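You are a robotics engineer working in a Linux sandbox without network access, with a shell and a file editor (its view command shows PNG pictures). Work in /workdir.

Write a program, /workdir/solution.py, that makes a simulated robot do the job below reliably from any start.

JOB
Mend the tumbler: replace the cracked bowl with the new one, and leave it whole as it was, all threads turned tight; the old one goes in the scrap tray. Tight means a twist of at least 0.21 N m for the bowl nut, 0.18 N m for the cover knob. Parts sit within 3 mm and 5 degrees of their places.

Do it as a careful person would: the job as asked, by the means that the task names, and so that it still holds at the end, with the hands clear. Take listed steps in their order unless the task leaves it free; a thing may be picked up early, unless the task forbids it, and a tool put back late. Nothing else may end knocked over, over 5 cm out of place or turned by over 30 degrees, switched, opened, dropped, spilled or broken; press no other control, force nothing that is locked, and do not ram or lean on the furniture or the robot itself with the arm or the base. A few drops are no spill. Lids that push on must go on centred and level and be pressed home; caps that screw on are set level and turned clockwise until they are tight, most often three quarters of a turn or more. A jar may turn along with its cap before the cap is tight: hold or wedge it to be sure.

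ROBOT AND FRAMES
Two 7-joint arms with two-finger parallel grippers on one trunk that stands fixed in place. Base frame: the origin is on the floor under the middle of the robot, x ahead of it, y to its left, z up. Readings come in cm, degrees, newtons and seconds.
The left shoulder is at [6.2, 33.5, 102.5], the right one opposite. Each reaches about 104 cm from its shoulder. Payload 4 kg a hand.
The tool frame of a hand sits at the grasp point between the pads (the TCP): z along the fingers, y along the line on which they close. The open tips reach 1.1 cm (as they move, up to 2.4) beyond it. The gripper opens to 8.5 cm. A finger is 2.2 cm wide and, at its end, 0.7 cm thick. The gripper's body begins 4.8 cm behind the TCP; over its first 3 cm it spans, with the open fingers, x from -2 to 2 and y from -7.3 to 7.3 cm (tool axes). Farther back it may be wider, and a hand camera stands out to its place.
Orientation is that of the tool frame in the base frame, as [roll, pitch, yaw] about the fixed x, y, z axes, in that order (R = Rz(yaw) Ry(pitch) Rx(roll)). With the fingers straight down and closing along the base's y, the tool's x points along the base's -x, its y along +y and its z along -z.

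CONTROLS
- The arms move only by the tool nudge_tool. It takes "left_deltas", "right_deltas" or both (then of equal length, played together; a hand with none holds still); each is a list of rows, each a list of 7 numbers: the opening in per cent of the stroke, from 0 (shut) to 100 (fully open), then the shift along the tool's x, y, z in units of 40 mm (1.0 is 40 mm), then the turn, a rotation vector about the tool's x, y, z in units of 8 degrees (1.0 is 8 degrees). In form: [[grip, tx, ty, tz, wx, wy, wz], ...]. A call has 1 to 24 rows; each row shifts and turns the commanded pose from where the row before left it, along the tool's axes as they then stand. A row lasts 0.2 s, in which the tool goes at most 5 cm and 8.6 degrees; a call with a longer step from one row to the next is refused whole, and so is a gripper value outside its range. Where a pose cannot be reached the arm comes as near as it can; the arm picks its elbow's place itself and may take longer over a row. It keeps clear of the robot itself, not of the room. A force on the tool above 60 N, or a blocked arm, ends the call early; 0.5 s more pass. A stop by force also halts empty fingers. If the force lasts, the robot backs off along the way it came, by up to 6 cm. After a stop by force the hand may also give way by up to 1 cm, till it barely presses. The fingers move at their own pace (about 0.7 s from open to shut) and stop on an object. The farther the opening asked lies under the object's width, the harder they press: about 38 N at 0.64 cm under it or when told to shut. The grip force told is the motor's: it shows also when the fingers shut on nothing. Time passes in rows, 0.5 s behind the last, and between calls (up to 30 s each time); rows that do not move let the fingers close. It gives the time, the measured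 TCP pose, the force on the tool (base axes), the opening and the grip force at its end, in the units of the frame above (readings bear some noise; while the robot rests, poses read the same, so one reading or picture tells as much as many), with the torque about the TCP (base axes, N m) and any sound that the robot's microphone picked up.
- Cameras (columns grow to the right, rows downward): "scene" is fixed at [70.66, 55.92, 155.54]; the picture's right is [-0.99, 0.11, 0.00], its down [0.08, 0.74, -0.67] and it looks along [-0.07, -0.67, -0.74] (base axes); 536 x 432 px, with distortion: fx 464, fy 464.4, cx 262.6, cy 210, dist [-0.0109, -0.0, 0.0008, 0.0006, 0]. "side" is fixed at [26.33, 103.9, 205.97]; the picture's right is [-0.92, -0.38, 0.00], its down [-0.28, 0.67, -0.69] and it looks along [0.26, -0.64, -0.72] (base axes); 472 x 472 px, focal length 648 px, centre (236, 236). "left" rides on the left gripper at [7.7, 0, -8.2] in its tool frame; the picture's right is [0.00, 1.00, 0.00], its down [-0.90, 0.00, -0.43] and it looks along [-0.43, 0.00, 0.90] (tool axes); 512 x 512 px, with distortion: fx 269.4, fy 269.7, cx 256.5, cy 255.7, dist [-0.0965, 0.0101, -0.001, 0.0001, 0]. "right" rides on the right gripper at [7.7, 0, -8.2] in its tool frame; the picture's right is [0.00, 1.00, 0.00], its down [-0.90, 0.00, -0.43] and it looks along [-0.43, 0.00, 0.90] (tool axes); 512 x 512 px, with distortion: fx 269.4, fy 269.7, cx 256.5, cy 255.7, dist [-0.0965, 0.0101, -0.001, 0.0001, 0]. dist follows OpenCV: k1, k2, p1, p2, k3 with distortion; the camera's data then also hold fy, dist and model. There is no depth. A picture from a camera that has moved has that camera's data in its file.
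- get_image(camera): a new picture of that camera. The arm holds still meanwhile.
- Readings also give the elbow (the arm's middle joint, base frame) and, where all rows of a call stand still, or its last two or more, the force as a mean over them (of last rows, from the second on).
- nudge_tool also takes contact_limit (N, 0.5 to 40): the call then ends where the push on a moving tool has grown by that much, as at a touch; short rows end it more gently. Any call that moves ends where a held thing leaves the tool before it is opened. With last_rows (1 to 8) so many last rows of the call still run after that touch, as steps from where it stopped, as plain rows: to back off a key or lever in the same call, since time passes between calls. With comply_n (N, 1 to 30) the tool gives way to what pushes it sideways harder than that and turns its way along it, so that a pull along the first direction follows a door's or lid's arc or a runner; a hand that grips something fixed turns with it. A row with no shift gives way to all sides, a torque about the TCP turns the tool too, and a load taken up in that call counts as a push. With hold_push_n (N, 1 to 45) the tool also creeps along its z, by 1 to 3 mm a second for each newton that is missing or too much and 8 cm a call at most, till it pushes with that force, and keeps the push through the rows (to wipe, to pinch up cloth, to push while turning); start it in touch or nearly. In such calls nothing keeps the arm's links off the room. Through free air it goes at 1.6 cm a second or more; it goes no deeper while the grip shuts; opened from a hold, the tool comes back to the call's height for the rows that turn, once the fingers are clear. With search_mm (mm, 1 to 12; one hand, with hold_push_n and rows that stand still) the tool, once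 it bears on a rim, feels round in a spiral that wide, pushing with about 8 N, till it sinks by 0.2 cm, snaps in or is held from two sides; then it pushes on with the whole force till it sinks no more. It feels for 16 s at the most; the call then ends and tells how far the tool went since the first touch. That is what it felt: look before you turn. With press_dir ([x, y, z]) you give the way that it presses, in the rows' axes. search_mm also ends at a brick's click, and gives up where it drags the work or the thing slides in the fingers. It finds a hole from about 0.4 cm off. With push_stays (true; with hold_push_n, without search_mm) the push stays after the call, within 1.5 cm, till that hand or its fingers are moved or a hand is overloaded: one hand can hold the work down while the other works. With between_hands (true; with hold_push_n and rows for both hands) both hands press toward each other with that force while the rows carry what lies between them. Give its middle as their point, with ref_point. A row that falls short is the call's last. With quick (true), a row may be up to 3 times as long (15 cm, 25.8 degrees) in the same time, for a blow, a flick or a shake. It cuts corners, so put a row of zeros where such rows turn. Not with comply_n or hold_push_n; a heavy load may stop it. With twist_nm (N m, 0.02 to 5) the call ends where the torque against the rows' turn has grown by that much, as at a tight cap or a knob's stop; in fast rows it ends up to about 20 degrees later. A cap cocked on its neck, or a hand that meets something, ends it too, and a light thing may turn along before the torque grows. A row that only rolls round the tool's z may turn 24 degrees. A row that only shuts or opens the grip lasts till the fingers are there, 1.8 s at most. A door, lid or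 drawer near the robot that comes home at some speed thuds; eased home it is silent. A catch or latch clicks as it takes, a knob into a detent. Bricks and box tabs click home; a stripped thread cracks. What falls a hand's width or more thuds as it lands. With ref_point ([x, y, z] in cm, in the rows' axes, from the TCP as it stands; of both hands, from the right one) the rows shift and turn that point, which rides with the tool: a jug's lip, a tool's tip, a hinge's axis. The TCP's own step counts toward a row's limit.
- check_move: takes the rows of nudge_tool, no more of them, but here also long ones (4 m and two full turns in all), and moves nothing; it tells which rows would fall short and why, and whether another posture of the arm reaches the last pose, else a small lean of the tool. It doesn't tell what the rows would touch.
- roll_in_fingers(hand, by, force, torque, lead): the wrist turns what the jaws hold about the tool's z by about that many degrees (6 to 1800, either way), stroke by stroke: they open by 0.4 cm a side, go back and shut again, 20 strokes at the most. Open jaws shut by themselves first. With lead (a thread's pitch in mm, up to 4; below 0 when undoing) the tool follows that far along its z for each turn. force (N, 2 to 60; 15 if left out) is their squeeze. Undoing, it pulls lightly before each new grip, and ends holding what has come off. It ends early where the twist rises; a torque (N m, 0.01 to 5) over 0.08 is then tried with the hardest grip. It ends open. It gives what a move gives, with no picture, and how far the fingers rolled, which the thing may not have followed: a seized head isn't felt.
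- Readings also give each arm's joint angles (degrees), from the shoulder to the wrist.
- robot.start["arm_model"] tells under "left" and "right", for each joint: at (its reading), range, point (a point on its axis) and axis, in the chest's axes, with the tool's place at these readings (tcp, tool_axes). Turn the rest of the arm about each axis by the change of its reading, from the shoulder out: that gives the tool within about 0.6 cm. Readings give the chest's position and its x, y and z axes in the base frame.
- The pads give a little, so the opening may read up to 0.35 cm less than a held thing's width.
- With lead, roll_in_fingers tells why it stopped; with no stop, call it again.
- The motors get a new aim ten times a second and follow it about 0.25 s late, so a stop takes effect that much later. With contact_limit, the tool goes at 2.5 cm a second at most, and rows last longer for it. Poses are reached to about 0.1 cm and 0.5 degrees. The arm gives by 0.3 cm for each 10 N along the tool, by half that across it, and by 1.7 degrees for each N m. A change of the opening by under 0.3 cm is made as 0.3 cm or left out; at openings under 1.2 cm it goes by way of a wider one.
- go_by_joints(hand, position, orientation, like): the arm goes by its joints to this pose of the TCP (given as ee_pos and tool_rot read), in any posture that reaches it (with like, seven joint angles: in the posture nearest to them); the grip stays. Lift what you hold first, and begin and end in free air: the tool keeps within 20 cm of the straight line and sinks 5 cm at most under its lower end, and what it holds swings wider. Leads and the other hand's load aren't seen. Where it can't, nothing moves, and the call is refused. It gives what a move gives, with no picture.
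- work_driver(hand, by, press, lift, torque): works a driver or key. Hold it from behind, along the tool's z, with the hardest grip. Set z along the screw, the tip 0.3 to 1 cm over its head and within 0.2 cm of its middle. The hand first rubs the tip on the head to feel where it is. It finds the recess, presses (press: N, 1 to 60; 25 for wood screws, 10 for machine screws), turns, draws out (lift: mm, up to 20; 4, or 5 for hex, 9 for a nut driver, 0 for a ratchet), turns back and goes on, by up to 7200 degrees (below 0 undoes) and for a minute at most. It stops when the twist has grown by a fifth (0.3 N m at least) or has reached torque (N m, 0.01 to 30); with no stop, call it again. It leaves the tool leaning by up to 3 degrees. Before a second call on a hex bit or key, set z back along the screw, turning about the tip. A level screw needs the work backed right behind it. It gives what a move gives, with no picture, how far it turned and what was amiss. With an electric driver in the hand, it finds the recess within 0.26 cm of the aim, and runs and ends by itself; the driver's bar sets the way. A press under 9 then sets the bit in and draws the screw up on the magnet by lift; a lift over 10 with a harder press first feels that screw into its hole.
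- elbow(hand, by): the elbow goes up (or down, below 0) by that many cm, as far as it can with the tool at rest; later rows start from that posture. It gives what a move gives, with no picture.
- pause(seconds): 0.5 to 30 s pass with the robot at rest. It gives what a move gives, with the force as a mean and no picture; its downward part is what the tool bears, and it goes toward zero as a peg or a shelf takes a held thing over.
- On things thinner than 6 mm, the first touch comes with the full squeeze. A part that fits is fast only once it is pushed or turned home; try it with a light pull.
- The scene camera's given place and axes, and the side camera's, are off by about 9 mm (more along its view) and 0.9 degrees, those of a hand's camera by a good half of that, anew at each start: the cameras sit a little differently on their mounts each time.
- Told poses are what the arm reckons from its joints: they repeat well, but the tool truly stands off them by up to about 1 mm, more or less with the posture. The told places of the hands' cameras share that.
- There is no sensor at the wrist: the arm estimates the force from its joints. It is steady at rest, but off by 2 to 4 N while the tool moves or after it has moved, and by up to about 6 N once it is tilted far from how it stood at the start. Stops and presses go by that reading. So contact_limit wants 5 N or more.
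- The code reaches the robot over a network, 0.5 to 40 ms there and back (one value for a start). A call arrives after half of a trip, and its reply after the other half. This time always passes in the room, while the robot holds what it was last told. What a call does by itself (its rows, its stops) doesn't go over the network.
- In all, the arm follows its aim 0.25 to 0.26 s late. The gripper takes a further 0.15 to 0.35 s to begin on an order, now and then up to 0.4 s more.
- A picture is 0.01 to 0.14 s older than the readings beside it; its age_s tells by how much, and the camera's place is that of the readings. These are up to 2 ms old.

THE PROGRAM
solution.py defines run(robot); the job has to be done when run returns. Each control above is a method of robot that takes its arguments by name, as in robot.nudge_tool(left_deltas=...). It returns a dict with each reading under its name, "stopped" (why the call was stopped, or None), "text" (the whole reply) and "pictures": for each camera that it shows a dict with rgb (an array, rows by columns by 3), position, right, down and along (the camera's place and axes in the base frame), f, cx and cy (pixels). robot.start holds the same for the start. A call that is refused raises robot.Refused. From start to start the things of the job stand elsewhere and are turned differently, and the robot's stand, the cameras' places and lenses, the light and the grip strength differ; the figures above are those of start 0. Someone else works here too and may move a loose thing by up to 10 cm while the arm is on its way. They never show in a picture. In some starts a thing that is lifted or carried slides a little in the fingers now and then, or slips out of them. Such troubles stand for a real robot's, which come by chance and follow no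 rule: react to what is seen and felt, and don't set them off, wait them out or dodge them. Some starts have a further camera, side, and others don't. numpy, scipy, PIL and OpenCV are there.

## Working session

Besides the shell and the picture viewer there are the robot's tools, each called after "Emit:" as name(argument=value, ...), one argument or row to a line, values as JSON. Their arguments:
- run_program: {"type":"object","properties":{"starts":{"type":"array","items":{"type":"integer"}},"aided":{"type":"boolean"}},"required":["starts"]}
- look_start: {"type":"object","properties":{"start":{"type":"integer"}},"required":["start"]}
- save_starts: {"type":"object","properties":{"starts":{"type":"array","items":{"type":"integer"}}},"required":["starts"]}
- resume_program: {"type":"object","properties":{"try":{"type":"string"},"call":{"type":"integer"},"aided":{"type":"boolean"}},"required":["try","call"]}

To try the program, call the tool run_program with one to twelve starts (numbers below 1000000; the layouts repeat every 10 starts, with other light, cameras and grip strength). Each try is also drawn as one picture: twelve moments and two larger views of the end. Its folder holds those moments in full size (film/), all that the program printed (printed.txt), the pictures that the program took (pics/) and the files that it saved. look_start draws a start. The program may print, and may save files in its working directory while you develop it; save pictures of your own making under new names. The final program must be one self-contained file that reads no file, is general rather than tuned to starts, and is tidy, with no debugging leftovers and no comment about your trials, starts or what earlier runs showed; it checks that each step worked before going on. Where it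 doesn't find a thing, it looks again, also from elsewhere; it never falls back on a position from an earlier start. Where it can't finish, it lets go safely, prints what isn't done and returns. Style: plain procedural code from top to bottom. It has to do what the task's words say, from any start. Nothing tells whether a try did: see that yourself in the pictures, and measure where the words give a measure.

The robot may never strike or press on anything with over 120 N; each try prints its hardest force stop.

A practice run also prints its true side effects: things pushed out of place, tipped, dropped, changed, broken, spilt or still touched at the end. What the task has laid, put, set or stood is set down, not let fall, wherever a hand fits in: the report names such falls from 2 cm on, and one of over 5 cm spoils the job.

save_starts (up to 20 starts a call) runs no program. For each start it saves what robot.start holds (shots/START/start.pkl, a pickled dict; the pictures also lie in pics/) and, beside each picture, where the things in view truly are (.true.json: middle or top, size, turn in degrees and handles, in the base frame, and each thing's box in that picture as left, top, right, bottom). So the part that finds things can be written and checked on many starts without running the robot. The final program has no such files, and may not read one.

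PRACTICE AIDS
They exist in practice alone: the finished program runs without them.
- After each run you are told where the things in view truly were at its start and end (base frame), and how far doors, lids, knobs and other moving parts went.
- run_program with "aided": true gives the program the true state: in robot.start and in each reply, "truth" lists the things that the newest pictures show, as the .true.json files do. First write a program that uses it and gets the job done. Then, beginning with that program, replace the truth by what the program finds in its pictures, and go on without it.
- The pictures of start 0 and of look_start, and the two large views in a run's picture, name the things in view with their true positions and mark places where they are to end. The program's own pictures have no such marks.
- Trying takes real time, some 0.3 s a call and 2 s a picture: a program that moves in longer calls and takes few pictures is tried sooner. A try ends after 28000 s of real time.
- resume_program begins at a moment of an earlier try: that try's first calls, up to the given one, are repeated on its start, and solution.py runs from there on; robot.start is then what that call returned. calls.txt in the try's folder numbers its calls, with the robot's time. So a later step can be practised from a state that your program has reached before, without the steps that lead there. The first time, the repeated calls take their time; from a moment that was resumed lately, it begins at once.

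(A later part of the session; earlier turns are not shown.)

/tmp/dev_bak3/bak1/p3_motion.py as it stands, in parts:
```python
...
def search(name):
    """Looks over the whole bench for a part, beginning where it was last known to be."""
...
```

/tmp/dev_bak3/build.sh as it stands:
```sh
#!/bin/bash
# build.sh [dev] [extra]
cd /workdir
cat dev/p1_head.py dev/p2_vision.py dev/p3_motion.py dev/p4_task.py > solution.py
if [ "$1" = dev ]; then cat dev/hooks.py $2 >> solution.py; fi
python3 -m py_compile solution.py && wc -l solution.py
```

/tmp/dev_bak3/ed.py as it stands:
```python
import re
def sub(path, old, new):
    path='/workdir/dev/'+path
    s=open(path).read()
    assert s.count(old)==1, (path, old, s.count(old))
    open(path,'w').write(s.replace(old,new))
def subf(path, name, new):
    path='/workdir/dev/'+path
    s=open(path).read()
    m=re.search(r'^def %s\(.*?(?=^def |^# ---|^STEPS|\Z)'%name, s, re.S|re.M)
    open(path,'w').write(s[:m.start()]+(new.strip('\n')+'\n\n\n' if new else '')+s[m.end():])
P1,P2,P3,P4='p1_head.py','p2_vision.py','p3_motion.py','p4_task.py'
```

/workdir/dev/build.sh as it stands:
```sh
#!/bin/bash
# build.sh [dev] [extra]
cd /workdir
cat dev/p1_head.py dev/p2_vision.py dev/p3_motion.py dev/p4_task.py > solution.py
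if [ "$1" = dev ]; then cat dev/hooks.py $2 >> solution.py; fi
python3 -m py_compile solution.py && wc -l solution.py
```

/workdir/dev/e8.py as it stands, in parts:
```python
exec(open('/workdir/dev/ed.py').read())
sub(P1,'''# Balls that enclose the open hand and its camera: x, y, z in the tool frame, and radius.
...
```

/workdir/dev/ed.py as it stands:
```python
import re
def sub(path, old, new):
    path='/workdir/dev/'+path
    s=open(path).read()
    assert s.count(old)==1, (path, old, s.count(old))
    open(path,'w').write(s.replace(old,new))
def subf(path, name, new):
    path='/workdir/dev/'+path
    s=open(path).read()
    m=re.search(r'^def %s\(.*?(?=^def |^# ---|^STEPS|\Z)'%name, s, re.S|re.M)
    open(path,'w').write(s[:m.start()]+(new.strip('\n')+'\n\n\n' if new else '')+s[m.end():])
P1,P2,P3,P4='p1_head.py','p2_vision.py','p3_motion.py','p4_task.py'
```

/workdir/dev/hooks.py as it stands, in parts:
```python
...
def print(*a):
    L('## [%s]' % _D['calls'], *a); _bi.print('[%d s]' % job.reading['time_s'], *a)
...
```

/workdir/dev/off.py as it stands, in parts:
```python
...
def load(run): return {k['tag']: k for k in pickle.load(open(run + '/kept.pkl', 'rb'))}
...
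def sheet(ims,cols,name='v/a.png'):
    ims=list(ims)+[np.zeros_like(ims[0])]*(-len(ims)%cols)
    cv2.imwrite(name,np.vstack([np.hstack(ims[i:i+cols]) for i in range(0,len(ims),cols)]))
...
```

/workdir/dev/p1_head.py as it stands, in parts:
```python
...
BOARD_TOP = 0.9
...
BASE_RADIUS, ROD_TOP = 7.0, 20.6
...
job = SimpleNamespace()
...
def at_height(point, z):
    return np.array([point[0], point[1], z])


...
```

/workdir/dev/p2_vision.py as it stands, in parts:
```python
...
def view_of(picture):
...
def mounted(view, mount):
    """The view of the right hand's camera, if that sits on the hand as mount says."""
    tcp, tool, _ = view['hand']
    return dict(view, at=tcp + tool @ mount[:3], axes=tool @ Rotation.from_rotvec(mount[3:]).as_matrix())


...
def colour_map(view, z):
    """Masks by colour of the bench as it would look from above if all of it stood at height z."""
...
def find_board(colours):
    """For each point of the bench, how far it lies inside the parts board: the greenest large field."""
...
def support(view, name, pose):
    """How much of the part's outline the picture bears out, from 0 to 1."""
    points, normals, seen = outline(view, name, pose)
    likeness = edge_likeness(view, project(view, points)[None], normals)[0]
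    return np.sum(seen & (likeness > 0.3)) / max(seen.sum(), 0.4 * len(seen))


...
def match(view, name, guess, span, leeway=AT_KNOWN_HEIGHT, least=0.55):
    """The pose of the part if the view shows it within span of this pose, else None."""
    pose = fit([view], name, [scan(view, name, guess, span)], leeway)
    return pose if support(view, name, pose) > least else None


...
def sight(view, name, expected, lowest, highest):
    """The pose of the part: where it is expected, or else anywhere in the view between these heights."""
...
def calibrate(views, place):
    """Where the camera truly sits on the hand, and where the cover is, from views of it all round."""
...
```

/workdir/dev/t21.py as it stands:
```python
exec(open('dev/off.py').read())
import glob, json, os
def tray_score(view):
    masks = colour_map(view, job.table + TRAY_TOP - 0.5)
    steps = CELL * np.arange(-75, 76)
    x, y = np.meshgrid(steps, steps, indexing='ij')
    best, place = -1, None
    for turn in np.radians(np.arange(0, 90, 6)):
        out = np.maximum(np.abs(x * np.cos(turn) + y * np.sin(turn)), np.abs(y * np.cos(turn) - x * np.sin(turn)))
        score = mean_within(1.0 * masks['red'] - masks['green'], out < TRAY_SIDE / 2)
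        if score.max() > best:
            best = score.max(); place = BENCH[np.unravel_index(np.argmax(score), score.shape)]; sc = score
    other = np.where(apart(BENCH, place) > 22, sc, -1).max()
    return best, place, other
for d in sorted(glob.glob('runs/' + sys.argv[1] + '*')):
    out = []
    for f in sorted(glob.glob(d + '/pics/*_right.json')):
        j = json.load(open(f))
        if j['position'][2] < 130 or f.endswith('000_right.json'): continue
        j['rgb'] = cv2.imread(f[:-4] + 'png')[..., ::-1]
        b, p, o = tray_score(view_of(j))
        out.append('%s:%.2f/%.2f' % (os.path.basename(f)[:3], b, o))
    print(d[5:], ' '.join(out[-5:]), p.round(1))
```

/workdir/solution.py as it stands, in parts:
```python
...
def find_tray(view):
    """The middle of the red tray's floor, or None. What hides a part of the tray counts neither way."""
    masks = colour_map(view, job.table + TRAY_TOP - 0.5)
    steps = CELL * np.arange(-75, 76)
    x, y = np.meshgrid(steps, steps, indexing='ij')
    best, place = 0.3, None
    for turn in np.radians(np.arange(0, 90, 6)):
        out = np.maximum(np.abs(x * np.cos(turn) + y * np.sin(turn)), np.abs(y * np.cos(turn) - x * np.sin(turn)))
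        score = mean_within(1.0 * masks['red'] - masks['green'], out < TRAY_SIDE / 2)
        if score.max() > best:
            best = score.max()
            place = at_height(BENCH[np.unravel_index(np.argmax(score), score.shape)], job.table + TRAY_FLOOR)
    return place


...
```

```bash
cd /workdir && cat > dev/cl.py <<'EOF'
"""Views of a clean run, with the calibration redone offline."""
exec(open('dev/off.py').read())
import glob, json, os
def pic(run, n, cam='right'):
    f = 'runs/%s/pics/%03d_%s' % (run, n, cam)
    j = json.load(open(f + '.json')); j['rgb'] = cv2.imread(f + '.png')[..., ::-1]
    return j
def numbers(run, cam='right'):
    return [int(os.path.basename(f)[:3]) for f in sorted(glob.glob('runs/%s/pics/*_%s.json' % (run, cam)))][1:]
TOLD = np.r_[7.66, -0.047, -8.24, -0.35, -0.35, 1.542]
def hand_view(run, n, mount=TOLD, width=4.66):
    v = view_of(pic(run, n))
    tool = v['axes'] @ Rotation.from_rotvec(TOLD[3:]).as_matrix().T
    return mounted(dict(v, hand=(v['at'] - tool @ TOLD[:3], tool, width)), mount)
def setup(run, axis):
    job.mount = TOLD; job.stack = ['base']; job.places = {}
    views = [hand_view(run, n) for n in numbers(run)[:7]]
    job.mount, place = calibrate(views, np.r_[axis, 74 + 15.9])
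    job.table = place[2] - 15.9; job.axis = at_height(place, job.table)
    job.board = find_board(colour_map(hand_view(run, numbers(run)[7], job.mount), job.table + BOARD_TOP))
EOF
cat > dev/t22.py <<'EOF'
exec(open('dev/cl.py').read())
run = '023_start62'
setup(run, [66.4, -14.6]); print(job.mount, job.axis)
ims = []
for n in (287, 290, 293, 295, 297, 300):
    v = hand_view(run, n, job.mount)
    p = sight(v, 'nut', at_height(v['at'], job.table), job.table, job.table + ROD_TOP)
    print(n, 'cam', v['at'], 'tcp', v['hand'][0], 'seen', p, None if p is None else round(support(v, 'nut', p), 2))
    im = cv2.resize(v['rgb'][..., ::-1].astype(np.uint8), (400, 400)); cv2.putText(im, str(n), (3, 16), 0, 0.6, (0, 255, 255), 2); ims.append(im)
sheet(ims, 3)
EOF
python3 dev/t22.py; sed -n 283,302p runs/023_start62/calls.txt | tr '\n' ';'
```

```text
[ 7.502  0.396 -8.232 -0.351 -0.353  1.541] [ 66.353 -14.495  74.095]
287 cam [ 61.124 -67.006  94.331] tcp [ 54.944 -62.767  86.083] seen [ 60.811 -66.988  73.934  -0.      0.      0.   ] 0.98
290 cam [ 67.174 -71.276  88.851] tcp [ 60.993 -67.034  80.605] seen [ 66.45  -70.21   73.853  -0.      0.      0.   ] 0.83
293 cam [ 53.982 -66.944 110.684] tcp [ 51.558 -64.752 100.03 ] seen [ 67.826 -71.314  76.712  -0.      0.      0.   ] 0.9
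295 cam [ 67.944 -71.276  94.332] tcp [ 61.783 -67.075  86.049] seen [ 69.359 -71.888  74.123  -0.     -0.      0.   ] 0.98
297 cam [ 69.516 -71.819  94.212] tcp [ 63.285 -67.616  85.983] seen [ 69.229 -71.842  73.881   0.     -0.      0.   ] 0.99
300 cam [ 73.001 -74.581  90.358] tcp [ 68.403 -71.347  80.735] seen [ 69.182 -71.809  74.049  -0.      0.      0.   ] 0.94
283 591.7 s nudge_tool;284 593.4 s nudge_tool;285 598.7 s nudge_tool;286 601.6 s nudge_tool;287 602.7 s nudge_tool;288 607.9 s nudge_tool;289 608.6 s nudge_tool;290 609.7 s nudge_tool;291 615.5 s nudge_tool;292 616.5 s nudge_tool;293 618.0 s nudge_tool;294 623.3 s nudge_tool;295 624.0 s nudge_tool;296 625.1 s nudge_tool;297 627.3 s nudge_tool;298 628.5 s nudge_tool;299 629.3 s nudge_tool;300 630.0 s nudge_tool;301 631.2 s nudge_tool;302 631.9 s nudge_tool;
```

View /workdir/v/a.png

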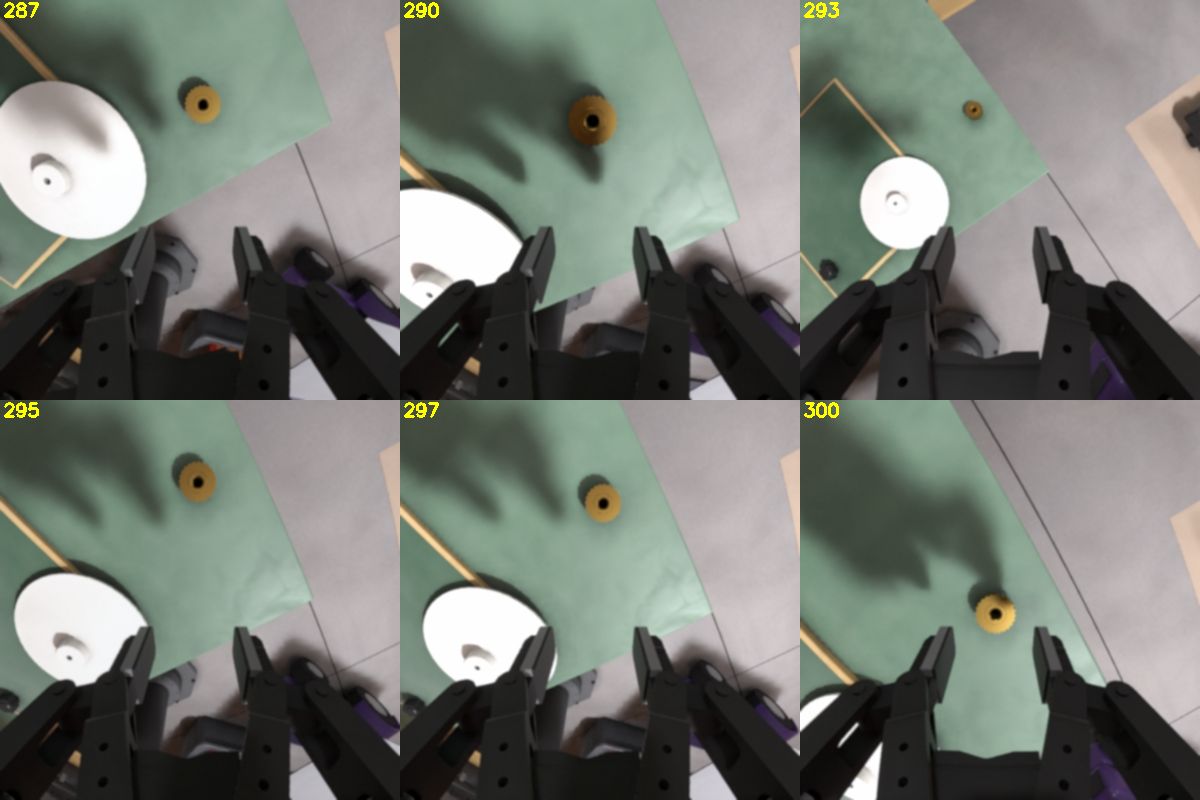

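```bash
cd /workdir && cat > dev/t23.py <<'EOF'
exec(open('dev/t21.py').read().split('for d in sorted')[0])
for d in sorted(glob.glob('runs/023*')):
    out = []
    for f in sorted(glob.glob(d + '/pics/*_left.json'))[1:]:
        j = json.load(open(f)); j['rgb'] = cv2.imread(f[:-4] + 'png')[..., ::-1]
        b, p, o = tray_score(view_of(j))
        out.append('%s:%.2f/%.2f %s' % (os.path.basename(f)[:3], b, o, p.round(1)))
    print(d[5:], ' '.join(out))
EOF
python3 dev/t23.py; grep -h "slipped" runs/0*/log.txt 2>/dev/null | wc -l; ls runs | sed 's/_.*//' | sort | uniq -c | tr '\n' ' '; cat dev/x_drop.py; cat dev/mkres.py
```

```text
023_start53 216:0.53/0.00 [64.8 14. ]
023_start54 218:0.63/0.00 [63.4 15.8]
023_start55 220:0.89/0.00 [73.6 11.6]
023_start56 215:0.58/0.00 [71.  10.6]
023_start57 215:0.66/0.00 [62.4 21.4]
023_start58 215:0.59/0.00 [72.  10.8]
023_start59 220:0.60/0.00 [72.8 10. ]
023_start60 236:0.66/0.00 [61.8 14.2]
023_start61 218:0.63/0.00 [69.  16.4]
023_start62 213:0.67/0.00 [70.6 12.2]
59
      1 002       1 003       1 004       1 005      10 006       1 007      12 008       4 009       4 010      12 011       4 012       4 013       1 014       1 015       1 016       4 017       1 018       1 019       1 020       4 021       8 022      10 023 
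# dev only: lets go of the held part at a random moment, to exercise the recovery
_D['cap'] = 2300
def _drop(f, kw):
    plan = _D.get('plan')
    rows = kw['right_deltas']
    if not plan or rows[0][0] != SHUT:
        return f(**kw)
    tcp, tool = job.aim
    for k, row in enumerate(rows):
        step = np.array(row[1:]) * [4, 4, 4, 8, 8, 8]
        before = apart(tcp, job.axis)
        tcp, tool = tcp + tool @ step[:3], tool @ Rotation.from_rotvec(step[3:], degrees=True).as_matrix()
        plan['rows'] -= 1
        if plan['rows'] <= 0 or (before - plan['r']) * (apart(tcp, job.axis) - plan['r']) < 0:
            _D['plan'] = None
            k0 = max(k - 1, 0)
            new = rows[:k0] + [[45] + x[1:] for x in (rows[k0:k0 + 3] + [[0] * 7] * 3)[:3]]
            f(**dict(kw, right_deltas=new[:24]))
            r = f(right_deltas=[[SHUT, 0, 0, 0, 0, 0, 0]]); _D['calls'] += 1
            t = job.robot.get_image(camera='scene')
            L('DROP', job.held, 'at', (tcp + tool @ job.hold - job.axis).round(1), 'r %.1f' % apart(tcp, job.axis), 'w', r['right_width'], '->', [(np.round(np.array(x['centre']) - job.axis, 1).tolist(), x['tilt']) for x in _D['truth'] if x['name'] == _NAMES[job.held]])
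            return dict(r, stopped='emulated')
    return f(**kw)
_D['drop'] = _drop
_th = take_hold
def take_hold(name, place):
    _th(name, place)
    rng = _D.setdefault('rng', np.random.default_rng(int(abs(job.axis[0]) * 1000)))
    _D['plan'] = None
    if job.attempt == 0 and not _D['step'].startswith('scrap') and rng.random() < (0.8 if _D['step'].startswith('put') else 0.35):
        if is_small(name) or _D['step'] == 'put_on cover':
            _D['plan'] = dict(rows=999, r=rng.uniform(7, 17))
NEAR = 0.4
# mkres.py run:statecall:call:first:last[:fallen] ... -> dev/x_resume.py
import sys,pickle,zlib,base64,re,numpy as np
table={}
for a in sys.argv[1:]:
    run,sc,call,first,last,*f=a.split(':')
    st=pickle.load(open(f'runs/{run}/state_{sc}.pkl','rb')); st.pop('room',None)
    if st.get('board') is not None: st['board']=st['board'].astype(np.float16)
    if f:
        st['fallen']=f[0]; st['stack']=[p for p in st['stack'] if p!=f[0]]; st['places'].pop(f[0],None)
    t=float([l.split()[1] for l in open(f'runs/{run}/calls.txt') if l.split()[0]==call][0])
    table[t]=(st,int(first),int(last))
blob=base64.b64encode(zlib.compress(pickle.dumps(table))).decode()
open('dev/x_resume.py','w').write('''
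import zlib as _z, base64 as _b
_TAB=_pk.loads(_z.decompress(_b.b64decode(%r)))
def _run(robot):
    t=min(_TAB,key=lambda x:abs(x-robot.start['time_s'])); st,first,last=_TAB[t]
    vars(job).update(st); job.robot=robot; job.reading=robot.start; job.aim=tool_pose(); job.opening=0; job.held=None
    if job.board is not None: job.board=job.board.astype(np.float32)
    if job.fallen: job.lost_at=at_height(job.aim[0],job.table)
    _D['cap']=t+CAP; _D['calls']=0
    set_opening(OPEN)
    if 'BEFORE' in globals(): BEFORE()
    for step,name,_ in STEPS[first:last+1]:
        if not persist(step,name): print('FAILED',name); break
    withdraw()
CAP=700
'''%blob)
```

```bash
cd /workdir && python3 - <<'EOF'
import glob,re,numpy as np
n=0
for f in sorted(glob.glob('runs/0*/log.txt')):
    lines=open(f).read().split('\n'); axis=None; step=None; grip_t=None; drop=False; last=None
    if any(l.startswith('DROP') for l in lines): tag='(stress)'
    else: tag=''
    for i,l in enumerate(lines):
        if l.startswith('STEP'):
            step=' '.join(l.split()[1:4]); m=re.search(r'axis \[(.*?)\]',l)
            if m: axis=np.array(m[1].split(),float)
        m=re.match(r'   \. (\d+) n x(\d+) g(\d+) \[(.*?)\].* t(\d+) p\[(.*?)\]',l)
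        if m:
            p=np.array(m[6].split(','),float); last=(int(m[1]),int(m[5]),p,l)
            if m[3]=='20' and m[2]=='1' and not np.any(np.array(m[4].split(','),float)): grip_t=(int(m[5]),p)
        if l.startswith('DROP'): drop=True
        if 'slipped' in l and l.startswith('##'):
            if not drop and axis is not None:
                print(f[5:16],tag,step,'| dt',last[1]-grip_t[0],'moved',(last[2]-grip_t[1]).round(1),'r %.1f'%np.hypot(*(last[2]-axis)[:2]), l.split('Setback:')[-1][:22])
            drop=False
EOF
```

```text
009_start22  put_on cover call | dt 8 moved [ 3.5 38.5 20.5] r 0.3  the cover slipped out
011_start22  _carry new bowl | dt 6 moved [-8.1 -7.8 16.1] r 33.5  the new bowl slipped 
011_start30  _carry new bowl | dt 11 moved [-0.2  0.1  2.6] r 22.3  the new bowl slipped 
011_start33  _carry new bowl | dt 3 moved [ 0.1 -0.   7.7] r 31.0  the new bowl slipped 
012_start22  set_aside nut call | dt 13 moved [ -2.3 -12.5   5.3] r 12.8  the nut slipped out o
012_start33  set_aside washer call | dt 11 moved [-15.7 -55.9  -9.5] r 58.0  the washer slipped ou
013_start38  set_aside knob call | dt 16 moved [ -4.1 -30.2  -2.8] r 30.5  the knob slipped out 
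013_start39 (stress) put_on nut call | dt 1 moved [-0.1  0.   8.5] r 24.1  the nut slipped out o
017_start34 (stress) set_aside washer call | dt 1 moved [-0.   0.   9.5] r 53.6  the washer slipped ou
022_start50  set_aside old bowl | dt 3 moved [ 0.  -0.   7.1] r 0.7  the old bowl slipped 
022_start50  put_on knob call | dt 2 moved [0.1 0.1 8.8] r 32.8  the knob slipped out 
```

```bash
cd /workdir && python3 - <<'EOF'
exec(open('dev/ed.py').read())
sub(P2, "    best, place = 0.3, None\n", "    best, place = 0.2, None\n")
EOF
dev/build.sh && diff runs/023_start53/solution.py solution.py
```

```text
1289 solution.py
264c264
<     best, place = 0.3, None
---
>     best, place = 0.2, None
```

Emit:
run_program(
  starts=[1063,2174,3285,4396,5407,6518,7629,8730,9841,10952,21064,32177],
)

```text
start 1063: the program ran to its end; ended at 957 s after 477 calls; force stops 0; side effects: none; picture: runs/024_start1063/film.png
truly, at the start (base frame, cm): vibratory tumbler base middle [69.8, -11.2, 84.3], turned -93.0 degrees; new bowl middle [59.2, -40.1, 78.4], turned 66.0 degrees; tumbler cover middle [69.8, -11.2, 91.7], turned -93.0 degrees; cover knob middle [69.8, -11.2, 94.4], turned -93.0 degrees; cracked bowl middle [69.8, -11.2, 87.0], turned -93.0 degrees; scrap tray top [64.3, 13.9, 74.4], turned -86.0 degrees; scrap tray middle [64.3, 13.9, 75.3], turned -86.0 degrees; tumbler parts board middle [67.9, -38.3, 74.4], turned -85.0 degrees
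truly, at the end (base frame, cm): vibratory tumbler base middle [69.8, -11.2, 84.3], turned -93.0 degrees; new bowl middle [69.8, -11.2, 87.0], turned 92.0 degrees; spacer washer middle [69.9, -11.2, 89.5], turned 143.0 degrees; tumbler cover middle [69.9, -11.2, 91.7], turned -93.0 degrees; cover knob middle [69.8, -11.2, 94.4], turned -71.0 degrees; cracked bowl middle [64.6, 13.6, 77.9], turned -72.0 degrees; scrap tray top [64.3, 13.9, 74.4], turned -86.0 degrees; tumbler parts board middle [67.9, -38.3, 74.4], turned -85.0 degrees
Setback: the washer slipped out of the fingers.
The nut is tight: 0.29 N m.
The knob is tight: 0.35 N m.
The tumbler is mended and the cracked bowl is in the tray.

start 2174: the program ran to its end; ended at 904 s after 448 calls; force stops 0; side effects: none; picture: runs/024_start2174/film.png
truly, at the start (base frame, cm): vibratory tumbler base middle [62.0, -6.5, 84.3], turned -57.0 degrees; new bowl middle [58.9, -31.7, 78.4], turned -91.0 degrees; tumbler cover middle [62.0, -6.5, 91.7], turned -57.0 degrees; cover knob middle [62.0, -6.5, 94.4], turned -57.0 degrees; cracked bowl middle [62.0, -6.5, 87.0], turned -57.0 degrees; scrap tray top [63.6, 16.8, 74.4], turned -98.0 degrees
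truly, at the end (base frame, cm): vibratory tumbler base middle [62.0, -6.5, 84.3], turned -57.0 degrees; new bowl middle [62.0, -6.5, 87.0], turned -67.0 degrees; spacer washer middle [62.0, -6.5, 89.5], turned -56.0 degrees; tumbler cover middle [62.1, -6.5, 91.7], turned -57.0 degrees; cover knob middle [62.0, -6.5, 94.4], turned -36.0 degrees; cracked bowl middle [64.0, 17.0, 77.9], turned -42.0 degrees; scrap tray top [63.6, 16.8, 74.4], turned -98.0 degrees; tumbler parts board middle [69.7, -38.4, 74.4], turned -89.0 degrees
The nut is tight: 0.28 N m.
The knob is tight: 0.37 N m.
The tumbler is mended and the cracked bowl is in the tray.

start 3285: the program ran to its end; ended at 940 s after 493 calls; force stops 0; side effects: none; picture: runs/024_start3285/film.png
truly, at the start (base frame, cm): vibratory tumbler base middle [68.0, -18.4, 84.3], turned -88.0 degrees; new bowl middle [65.4, -57.7, 78.4], turned 103.0 degrees; tumbler cover middle [68.0, -18.4, 91.7], turned -88.0 degrees; cover knob middle [68.0, -18.4, 94.4], turned -88.0 degrees; cracked bowl middle [68.0, -18.4, 87.0], turned -88.0 degrees; scrap tray top [75.5, 11.7, 74.4], turned -86.0 degrees
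truly, at the end (base frame, cm): vibratory tumbler base middle [68.0, -18.4, 84.3], turned -88.0 degrees; new bowl middle [68.1, -18.5, 87.0], turned 138.0 degrees; spacer washer middle [68.0, -18.4, 89.5], turned -90.0 degrees; tumbler cover middle [68.1, -18.4, 91.7], turned -88.0 degrees; bowl nut middle [68.0, -18.4, 90.7], turned -36.0 degrees; cover knob middle [68.0, -18.4, 94.4], turned -64.0 degrees; cracked bowl middle [75.5, 11.4, 77.9], turned -69.0 degrees; scrap tray top [75.5, 11.7, 74.4], turned -86.0 degrees; tumbler parts board middle [73.5, -47.2, 74.4], turned -91.0 degrees
The nut is tight: 0.28 N m.
The knob is tight: 0.38 N m.
The tumbler is mended and the cracked bowl is in the tray.

start 4396: the program ran to its end; ended at 914 s after 467 calls; force stops 0; side effects: none; picture: runs/024_start4396/film.png
truly, at the start (base frame, cm): vibratory tumbler base middle [68.3, -15.9, 84.3], turned -68.0 degrees; new bowl middle [63.3, -49.6, 78.4], turned 43.0 degrees; tumbler cover middle [68.3, -15.9, 91.7], turned -68.0 degrees; cover knob middle [68.3, -15.9, 94.4], turned -68.0 degrees; cracked bowl middle [68.3, -15.9, 87.0], turned -68.0 degrees; scrap tray top [72.9, 10.2, 74.4], turned -115.0 degrees
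truly, at the end (base frame, cm): vibratory tumbler base middle [68.3, -15.9, 84.3], turned -68.0 degrees; new bowl middle [68.4, -16.0, 87.0], turned 75.0 degrees; spacer washer middle [68.3, -15.9, 89.5], turned -66.0 degrees; tumbler cover middle [68.4, -15.9, 91.7], turned -67.0 degrees; bowl nut middle [68.3, -15.9, 90.7], turned -7.0 degrees; cover knob middle [68.3, -15.9, 94.4], turned -47.0 degrees; cracked bowl middle [72.8, 10.4, 77.9], turned -50.0 degrees; scrap tray top [72.9, 10.2, 74.4], turned -115.0 degrees; tumbler parts board middle [72.7, -47.6, 74.4], turned -84.0 degrees
The nut is tight: 0.36 N m.
The knob is tight: 0.33 N m.
The tumbler is mended and the cracked bowl is in the tray.

start 5407: the program ran to its end; ended at 982 s after 500 calls; force stops 0; side effects: none; picture: runs/024_start5407/film.png
truly, at the start (base frame, cm): vibratory tumbler base middle [61.5, -4.3, 84.3], turned -107.0 degrees; new bowl middle [63.0, -42.3, 78.4], turned -53.0 degrees; tumbler cover middle [61.5, -4.3, 91.7], turned -107.0 degrees; cover knob middle [61.5, -4.3, 94.4], turned -107.0 degrees; cracked bowl middle [61.5, -4.3, 87.0], turned -107.0 degrees; scrap tray top [63.5, 20.8, 74.4], turned -73.0 degrees; scrap tray middle [63.5, 20.8, 75.3], turned -73.0 degrees
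truly, at the end (base frame, cm): vibratory tumbler base middle [61.5, -4.2, 84.3], turned -107.0 degrees; new bowl middle [61.4, -4.3, 87.0], turned -9.0 degrees; spacer washer middle [61.4, -4.3, 89.5], turned -94.0 degrees; tumbler cover middle [61.5, -4.2, 91.7], turned -107.0 degrees; bowl nut middle [61.5, -4.2, 90.7], turned -108.0 degrees; cover knob middle [61.5, -4.2, 94.4], turned -79.0 degrees; cracked bowl middle [63.5, 21.2, 77.9], turned -91.0 degrees; scrap tray top [63.5, 20.8, 74.4], turned -73.0 degrees; tumbler parts board middle [67.0, -33.9, 74.4], turned -89.0 degrees
Setback: the nut slipped out of the fingers.
Setback: the nut slipped out of the fingers.
The nut is tight: 0.32 N m.
The knob is tight: 0.31 N m.
The tumbler is mended and the cracked bowl is in the tray.

start 6518: the program ran to its end; ended at 1034 s after 508 calls; force stops 0; side effects: none; picture: runs/024_start6518/film.png
truly, at the start (base frame, cm): vibratory tumbler base middle [69.5, -13.2, 84.3], turned -88.0 degrees; new bowl middle [74.2, -36.9, 78.4], turned 132.0 degrees; tumbler cover middle [69.5, -13.2, 91.7], turned -88.0 degrees; cover knob middle [69.5, -13.2, 94.4], turned -88.0 degrees; cracked bowl middle [69.5, -13.2, 87.0], turned -88.0 degrees; scrap tray top [71.5, 10.7, 74.4], turned -83.0 degrees
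truly, at the end (base frame, cm): vibratory tumbler base middle [69.5, -13.2, 84.3], turned -88.0 degrees; new bowl middle [69.5, -13.1, 87.0], turned 156.0 degrees; spacer washer middle [69.5, -13.2, 89.5], turned -87.0 degrees; tumbler cover middle [69.5, -13.2, 91.7], turned -85.0 degrees; bowl nut middle [69.5, -13.2, 90.7], turned 46.0 degrees; cover knob middle [69.5, -13.2, 94.4], turned -13.0 degrees; cracked bowl middle [71.7, 10.9, 77.9], turned -72.0 degrees; scrap tray top [71.5, 10.7, 74.4], turned -83.0 degrees; tumbler parts board middle [72.9, -45.5, 74.4], turned -91.0 degrees
Setback: the nut slipped out of the fingers.
The nut is tight: 0.28 N m.
Setback: the knob did not go down onto its seat.
Setback: the hand caught on something as it rose.
The knob is tight: 0.34 N m.
The tumbler is mended and the cracked bowl is in the tray.

start 7629: the program ran to its end; ended at 889 s after 444 calls; force stops 0; side effects: none; picture: runs/024_start7629/film.png
truly, at the start (base frame, cm): vibratory tumbler base middle [67.9, -15.7, 84.3], turned -123.0 degrees; new bowl middle [65.0, -52.0, 78.4], turned -141.0 degrees; tumbler cover middle [67.9, -15.7, 91.7], turned -123.0 degrees; cover knob middle [67.9, -15.7, 94.4], turned -123.0 degrees; cracked bowl middle [67.9, -15.7, 87.0], turned -123.0 degrees; scrap tray top [75.4, 8.4, 74.4], turned -94.0 degrees
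truly, at the end (base frame, cm): vibratory tumbler base middle [67.9, -15.7, 84.3], turned -123.0 degrees; new bowl middle [68.0, -15.6, 87.0], turned -108.0 degrees; spacer washer middle [67.9, -15.7, 89.5], turned -128.0 degrees; tumbler cover middle [68.0, -15.7, 91.7], turned -123.0 degrees; bowl nut middle [67.9, -15.7, 90.7], turned -64.0 degrees; cover knob middle [67.9, -15.7, 94.4], turned 118.0 degrees; cracked bowl middle [75.6, 8.6, 77.9], turned -107.0 degrees; scrap tray top [75.4, 8.4, 74.4], turned -94.0 degrees; tumbler parts board middle [72.5, -42.2, 74.4], turned -93.0 degrees
The nut is tight: 0.30 N m.
The knob is tight: 0.39 N m.
The tumbler is mended and the cracked bowl is in the tray.

start 8730: the program ran to its end; ended at 973 s after 528 calls; force stops 0; side effects: none; picture: runs/024_start8730/film.png
truly, at the start (base frame, cm): vibratory tumbler base middle [68.4, -13.6, 84.3], turned -85.0 degrees; new bowl middle [63.5, -35.1, 78.4], turned -175.0 degrees; tumbler cover middle [68.4, -13.6, 91.7], turned -85.0 degrees; cover knob middle [68.4, -13.6, 94.4], turned -85.0 degrees; cracked bowl middle [68.4, -13.6, 87.0], turned -85.0 degrees; scrap tray top [63.1, 14.2, 74.4], turned -96.0 degrees; scrap tray middle [63.1, 14.2, 75.3], turned -96.0 degrees
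truly, at the end (base frame, cm): vibratory tumbler base middle [68.4, -13.6, 84.3], turned -85.0 degrees; new bowl middle [68.5, -13.6, 87.0], turned -153.0 degrees; spacer washer middle [68.3, -13.7, 89.5], turned -86.0 degrees; tumbler cover middle [68.5, -13.7, 91.7], turned -84.0 degrees; bowl nut middle [68.4, -13.6, 90.7], turned -36.0 degrees; cover knob middle [68.4, -13.6, 94.4], turned -59.0 degrees; cracked bowl middle [63.4, 14.3, 77.9], turned -63.0 degrees; scrap tray top [63.1, 14.2, 74.4], turned -96.0 degrees; tumbler parts board middle [66.6, -44.8, 74.4], turned -87.0 degrees
The nut is tight: 0.27 N m.
The knob is tight: 0.39 N m.
The tumbler is mended and the cracked bowl is in the tray.

start 9841: the program ran to its end; ended at 893 s after 437 calls; force stops 0; side effects: none; picture: runs/024_start9841/film.png
truly, at the start (base frame, cm): vibratory tumbler base middle [70.2, -12.1, 84.3], turned -34.0 degrees; new bowl middle [58.8, -52.4, 78.4], turned 60.0 degrees; tumbler cover middle [70.2, -12.1, 91.7], turned -34.0 degrees; cover knob middle [70.2, -12.1, 94.4], turned -34.0 degrees; cracked bowl middle [70.2, -12.1, 87.0], turned -34.0 degrees; scrap tray top [70.6, 15.6, 74.4], turned -86.0 degrees; scrap tray middle [70.6, 15.6, 75.3], turned -86.0 degrees
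truly, at the end (base frame, cm): vibratory tumbler base middle [70.1, -12.5, 84.3], turned -38.0 degrees; new bowl middle [70.2, -12.5, 87.0], turned 93.0 degrees; spacer washer middle [70.1, -12.5, 89.5], turned -39.0 degrees; tumbler cover middle [70.2, -12.5, 91.7], turned -38.0 degrees; bowl nut middle [70.1, -12.5, 90.7], turned 12.0 degrees; cover knob middle [70.1, -12.5, 94.4], turned -15.0 degrees; cracked bowl middle [70.9, 15.5, 77.9], turned -15.0 degrees; scrap tray top [70.6, 15.6, 74.4], turned -86.0 degrees; tumbler parts board middle [68.2, -42.8, 74.4], turned -88.0 degrees
The nut is tight: 0.32 N m.
The knob is tight: 0.46 N m.
The tumbler is mended and the cracked bowl is in the tray.

start 10952: the program ran to its end; ended at 879 s after 451 calls; force stops 0; side effects: none; picture: runs/024_start10952/film.png
truly, at the start (base frame, cm): vibratory tumbler base middle [66.4, -14.6, 84.3], turned -105.0 degrees; new bowl middle [73.7, -40.2, 78.4], turned 81.0 degrees; tumbler cover middle [66.4, -14.6, 91.7], turned -105.0 degrees; cover knob middle [66.4, -14.6, 94.4], turned -105.0 degrees; cracked bowl middle [66.4, -14.6, 87.0], turned -105.0 degrees; scrap tray top [71.1, 11.3, 74.4], turned -77.0 degrees; scrap tray middle [71.1, 11.3, 75.3], turned -77.0 degrees
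truly, at the end (base frame, cm): vibratory tumbler base middle [66.4, -14.6, 84.3], turned -105.0 degrees; new bowl middle [66.3, -14.6, 87.0], turned 104.0 degrees; spacer washer middle [66.4, -14.6, 89.5], turned -131.0 degrees; tumbler cover middle [66.5, -14.6, 91.7], turned -104.0 degrees; bowl nut middle [66.4, -14.6, 90.7], turned -47.0 degrees; cover knob middle [66.4, -14.6, 94.4], turned -77.0 degrees; cracked bowl middle [71.3, 11.3, 77.9], turned -88.0 degrees; scrap tray top [71.1, 11.3, 74.4], turned -77.0 degrees; tumbler parts board middle [72.9, -42.8, 74.4], turned -81.0 degrees
The nut is tight: 0.29 N m.
The knob is tight: 0.25 N m.
The tumbler is mended and the cracked bowl is in the tray.

start 21064: the program ran to its end; ended at 891 s after 433 calls; force stops 0; side effects: none; picture: runs/024_start21064/film.png
truly, at the start (base frame, cm): vibratory tumbler base middle [62.0, -6.5, 84.3], turned -57.0 degrees; new bowl middle [58.9, -31.7, 78.4], turned -91.0 degrees; tumbler cover middle [62.0, -6.5, 91.7], turned -57.0 degrees; cover knob middle [62.0, -6.5, 94.4], turned -57.0 degrees; cracked bowl middle [62.0, -6.5, 87.0], turned -57.0 degrees; scrap tray top [63.6, 16.8, 74.4], turned -98.0 degrees
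truly, at the end (base frame, cm): vibratory tumbler base middle [62.0, -6.5, 84.3], turned -57.0 degrees; new bowl middle [62.1, -6.4, 87.0], turned -68.0 degrees; spacer washer middle [62.1, -6.5, 89.5], turned -56.0 degrees; tumbler cover middle [62.1, -6.5, 91.7], turned -56.0 degrees; cover knob middle [62.0, -6.5, 94.4], turned -37.0 degrees; cracked bowl middle [63.7, 17.1, 77.9], turned -42.0 degrees; scrap tray top [63.6, 16.8, 74.4], turned -98.0 degrees; tumbler parts board middle [69.7, -38.4, 74.4], turned -89.0 degrees
The nut is tight: 0.28 N m.
The knob is tight: 0.38 N m.
The tumbler is mended and the cracked bowl is in the tray.

start 32177: the program ran to its end; ended at 897 s after 435 calls; force stops 0; side effects: none; picture: runs/024_start32177/film.png
truly, at the start (base frame, cm): vibratory tumbler base middle [61.5, -4.3, 84.3], turned -107.0 degrees; new bowl middle [63.0, -42.3, 78.4], turned -53.0 degrees; tumbler cover middle [61.5, -4.3, 91.7], turned -107.0 degrees; cover knob middle [61.5, -4.3, 94.4], turned -107.0 degrees; cracked bowl middle [61.5, -4.3, 87.0], turned -107.0 degrees; scrap tray top [63.5, 20.8, 74.4], turned -73.0 degrees
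truly, at the end (base frame, cm): vibratory tumbler base middle [61.5, -4.3, 84.3], turned -107.0 degrees; new bowl middle [61.6, -4.2, 87.0], turned -16.0 degrees; spacer washer middle [61.6, -4.2, 89.5], turned -96.0 degrees; tumbler cover middle [61.6, -4.3, 91.7], turned -104.0 degrees; bowl nut middle [61.5, -4.3, 90.7], turned -51.0 degrees; cover knob middle [61.5, -4.3, 94.4], turned -94.0 degrees; cracked bowl middle [63.7, 21.3, 77.9], turned -91.0 degrees; scrap tray top [63.5, 20.8, 74.4], turned -73.0 degrees; tumbler parts board middle [67.0, -33.9, 74.4], turned -89.0 degrees
The nut is tight: 0.28 N m.
The knob is tight: 0.38 N m.
The tumbler is mended and the cracked bowl is in the tray.
```

```bash
cd /workdir && python3 dev/t20.py v/a.png 024_start{1063,2174,3285,4396,5407,6518} && python3 dev/t20.py v/b.png 024_start{7629,8730,9841,10952,21064,32177}; ls runs/024_start6518/pics | grep png | tr '\n' ' ' | sed 's/_right.png//g; s/.png//g'; echo; tail -n +395 runs/024_start6518/calls.txt | sed 's/nudge_tool/n/; s/ s / /' | tr '\n' ';'
```

```text
000_left 000 000_scene 000_side 005 008 011 013 016 018 021 025 029 031 099 102 104 119 123 125 178 182 184 186 191 207 210 212 226 230 232 240_left 249 253 255 259 262 264 269 282 284 286 289 292 297 308 310 312 315 318 322 388 390 392 395 397 402 410 414 416 418 421 424 428 442 445 447 467 470 473 476 485 549 551 554 558 560 
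395 813.5 get_image;396 814.8 n;397 814.8 get_image;398 817.6 n;399 819.9 n;400 821.0 n;401 824.2 n;402 825.3 n;403 831.0 n;404 831.9 n;405 832.8 n;406 833.9 n;407 836.9 n;408 838.6 n;409 840.3 n;410 843.8 n;411 846.4 n;412 847.5 n;413 848.7 n;414 850.4 n;415 852.0 n;416 852.0 get_image;417 853.4 n;418 855.3 n;419 855.3 get_image;420 857.2 n;421 859.7 n;422 859.8 get_image;423 862.3 n;424 863.6 n;425 863.7 get_image;426 864.9 n;427 866.4 n;428 868.1 n;429 868.9 n;430 869.6 n;431 870.3 n;432 872.4 n;433 873.8 n;434 873.8 get_image;435 875.0 n;436 875.8 n;437 877.7 n;438 883.0 n;439 884.2 n;440 889.8 n;441 890.6 n;442 891.9 n;443 897.5 n;444 898.4 n;445 899.8 n;446 905.4 n;447 906.2 n;448 907.3 n;449 913.0 n;450 914.1 n;451 919.9 n;452 920.6 n;453 921.8 n;454 928.2 n;455 929.4 n;456 935.0 n;457 935.8 n;458 936.9 n;459 942.7 n;460 943.8 n;461 949.5 n;462 950.2 n;463 950.9 n;464 952.2 n;465 958.6 n;466 960.5 n;467 966.1 n;468 966.9 n;469 968.2 n;470 974.6 n;471 976.5 n;472 982.3 n;473 983.0 n;474 984.3 n;475 991.1 n;476 992.2 n;477 995.6 n;478 996.3 n;479 997.4 n;480 998.2 n;481 998.9 n;482 999.6 n;483 1000.3 n;484 1001.1 n;485 1001.8 n;486 1002.5 n;487 1003.2 n;488 1004.0 n;489 1004.7 n;490 1005.4 n;491 1006.4 n;492 1007.5 n;493 1009.0 n;494 1010.7 n;495 1010.8 get_image;496 1012.9 n;497 1012.9 get_image;498 1016.2 n;499 1018.6 go_by_joints;500 1018.6 get_image;501 1021.7 go_by_joints;502 1025.4 n;503 1026.9 n;504 1026.9 get_image;505 1027.9 n;506 1027.9 get_image;507 1029.8 n;508 1033.5 n;
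```

View /workdir/v/a.png

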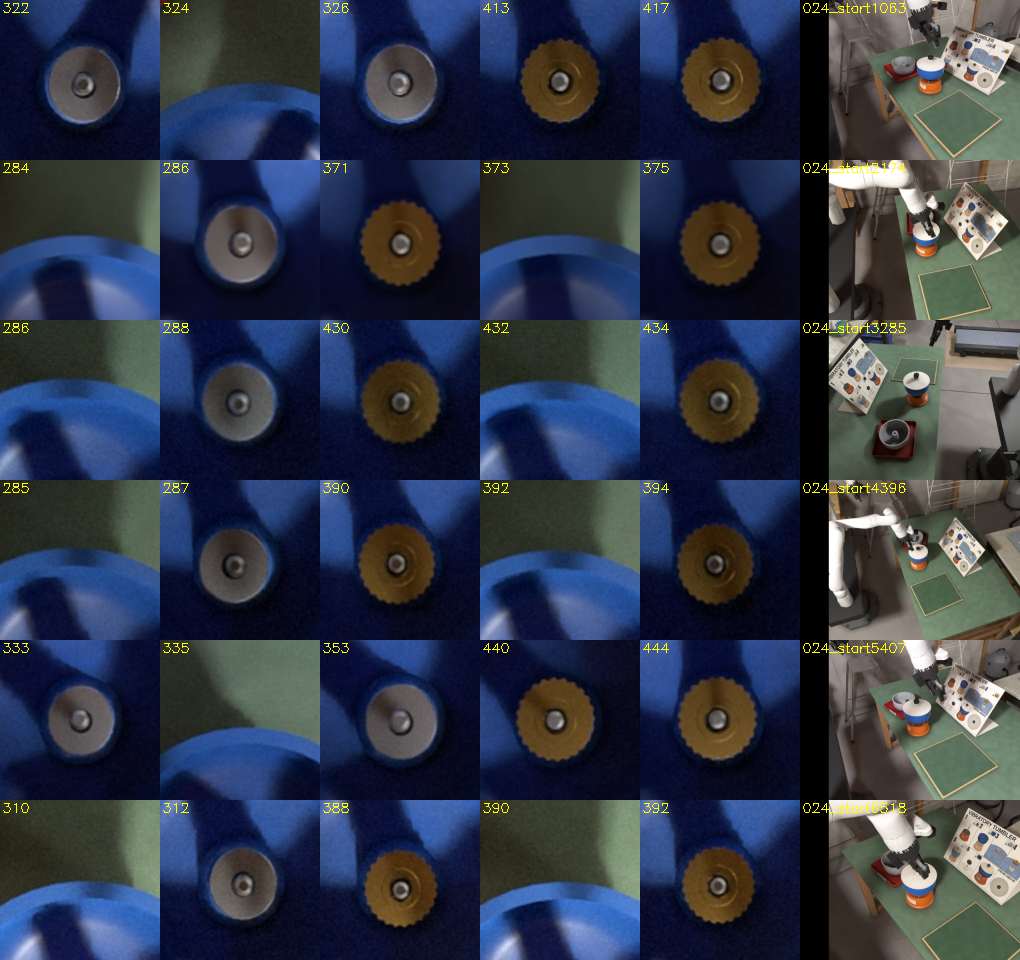

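View /workdir/v/b.png

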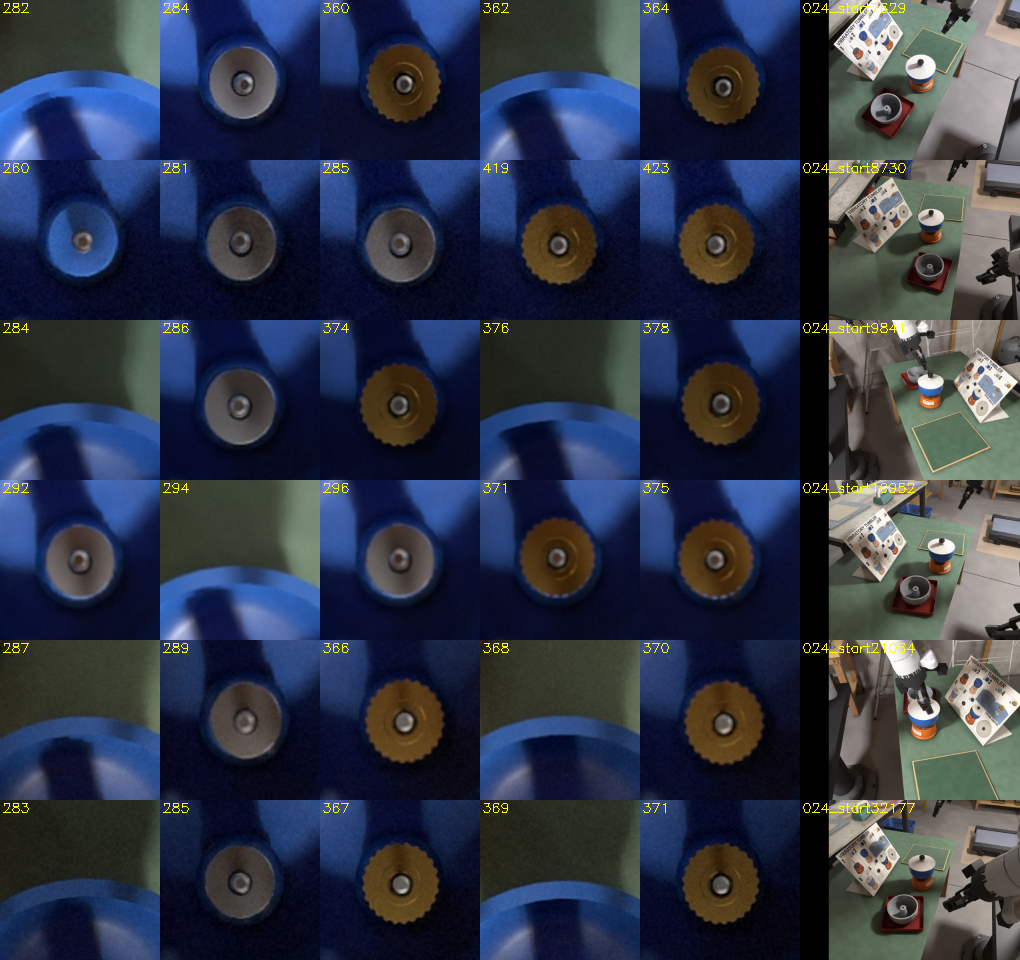

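```bash
cd /workdir && cat > dev/t24.py <<'EOF'
exec(open('dev/cl.py').read())
run = '024_start6518'
setup(run, [69.5, -13.2]); print(job.mount, job.axis)
ims = []
for n in (414, 416, 421, 424, 428, 442, 445, 447, 467, 470, 473, 476):
    v = hand_view(run, n, job.mount)
    p = sight(v, 'knob', at_height(v['at'], job.table), job.table, job.table + ROD_TOP)
    print(n, 'tcp', v['hand'][0], 'knob', p, None if p is None else round(support(v, 'knob', p), 2))
    im = cv2.resize(v['rgb'][..., ::-1].astype(np.uint8), (350, 350)); cv2.putText(im, str(n), (3, 16), 0, 0.6, (0, 255, 255), 2); ims.append(im)
sheet(ims, 4)
EOF
python3 dev/t24.py;  sed -n 350,396p runs/024_start6518/calls.txt | sed 's/nudge_tool/n/; s/ s / /' | tr '\n' ';'
```

```text
[ 7.672 -0.429 -9.198 -0.353 -0.346  1.538] [ 69.439 -13.234  74.009]
414 tcp [ 62.359 -15.888  98.244] knob [ 69.531 -13.142  91.218  -0.      0.      5.151] 0.69
416 tcp [ 69.47  -13.243  98.084] knob None None
421 tcp [ 55.134 -64.267  85.961] knob [ 62.066 -68.12   74.049  -0.     -0.      2.756] 0.91
424 tcp [ 61.927 -68.2    80.469] knob [ 62.094 -68.111  74.067   0.      0.      2.758] 0.9
428 tcp [ 62.089 -68.141  76.549] knob [ 62.634 -68.174  74.009  -1.287   0.9     0.   ] 0.25
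442 tcp [ 42.097 -22.999 124.012] knob [ 70.131 -13.003  93.019   0.      0.      1.673] 0.95
445 tcp [ 65.674 -19.894  99.946] knob [ 69.414 -13.183  93.928  -0.     -0.      1.711] 1.0
447 tcp [ 69.473 -13.271  99.957] knob [ 69.438 -13.153  94.006  -0.     -0.      1.677] 0.92
467 tcp [ 65.591 -19.86   98.1  ] knob [ 69.509 -13.329  74.784  -0.     -0.      4.764] 0.63
470 tcp [ 59.022 -41.897  85.972] knob [ 65.176 -37.     74.957  -0.     -0.      0.006] 0.96
473 tcp [ 65.157 -37.079  81.45 ] knob [ 65.3   -36.972  75.061   0.      0.      0.013] 0.81
476 tcp [ 65.155 -37.021  77.485] knob [ 65.254 -36.98   75.017   0.     -0.      0.049] 0.73
350 745.7 n;351 746.4 n;352 749.9 n;353 751.2 n;354 751.2 get_image;355 752.4 n;356 754.8 n;357 756.6 n;358 757.3 n;359 762.7 n;360 764.0 n;361 764.0 get_image;362 765.3 n;363 767.0 n;364 768.3 n;365 768.3 get_image;366 769.6 n;367 769.6 get_image;368 771.1 n;369 771.1 get_image;370 772.6 n;371 775.7 n;372 775.7 get_image;373 777.2 n;374 779.9 n;375 780.0 get_image;376 781.0 n;377 783.4 n;378 784.7 n;379 784.7 get_image;380 786.1 n;381 789.5 n;382 791.2 n;383 791.9 n;384 794.5 n;385 795.8 n;386 796.8 n;387 798.0 n;388 799.1 n;389 801.2 n;390 804.0 n;391 806.3 go_by_joints;392 806.3 get_image;393 809.4 go_by_joints;394 813.5 n;395 813.5 get_image;396 814.8 n;
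```

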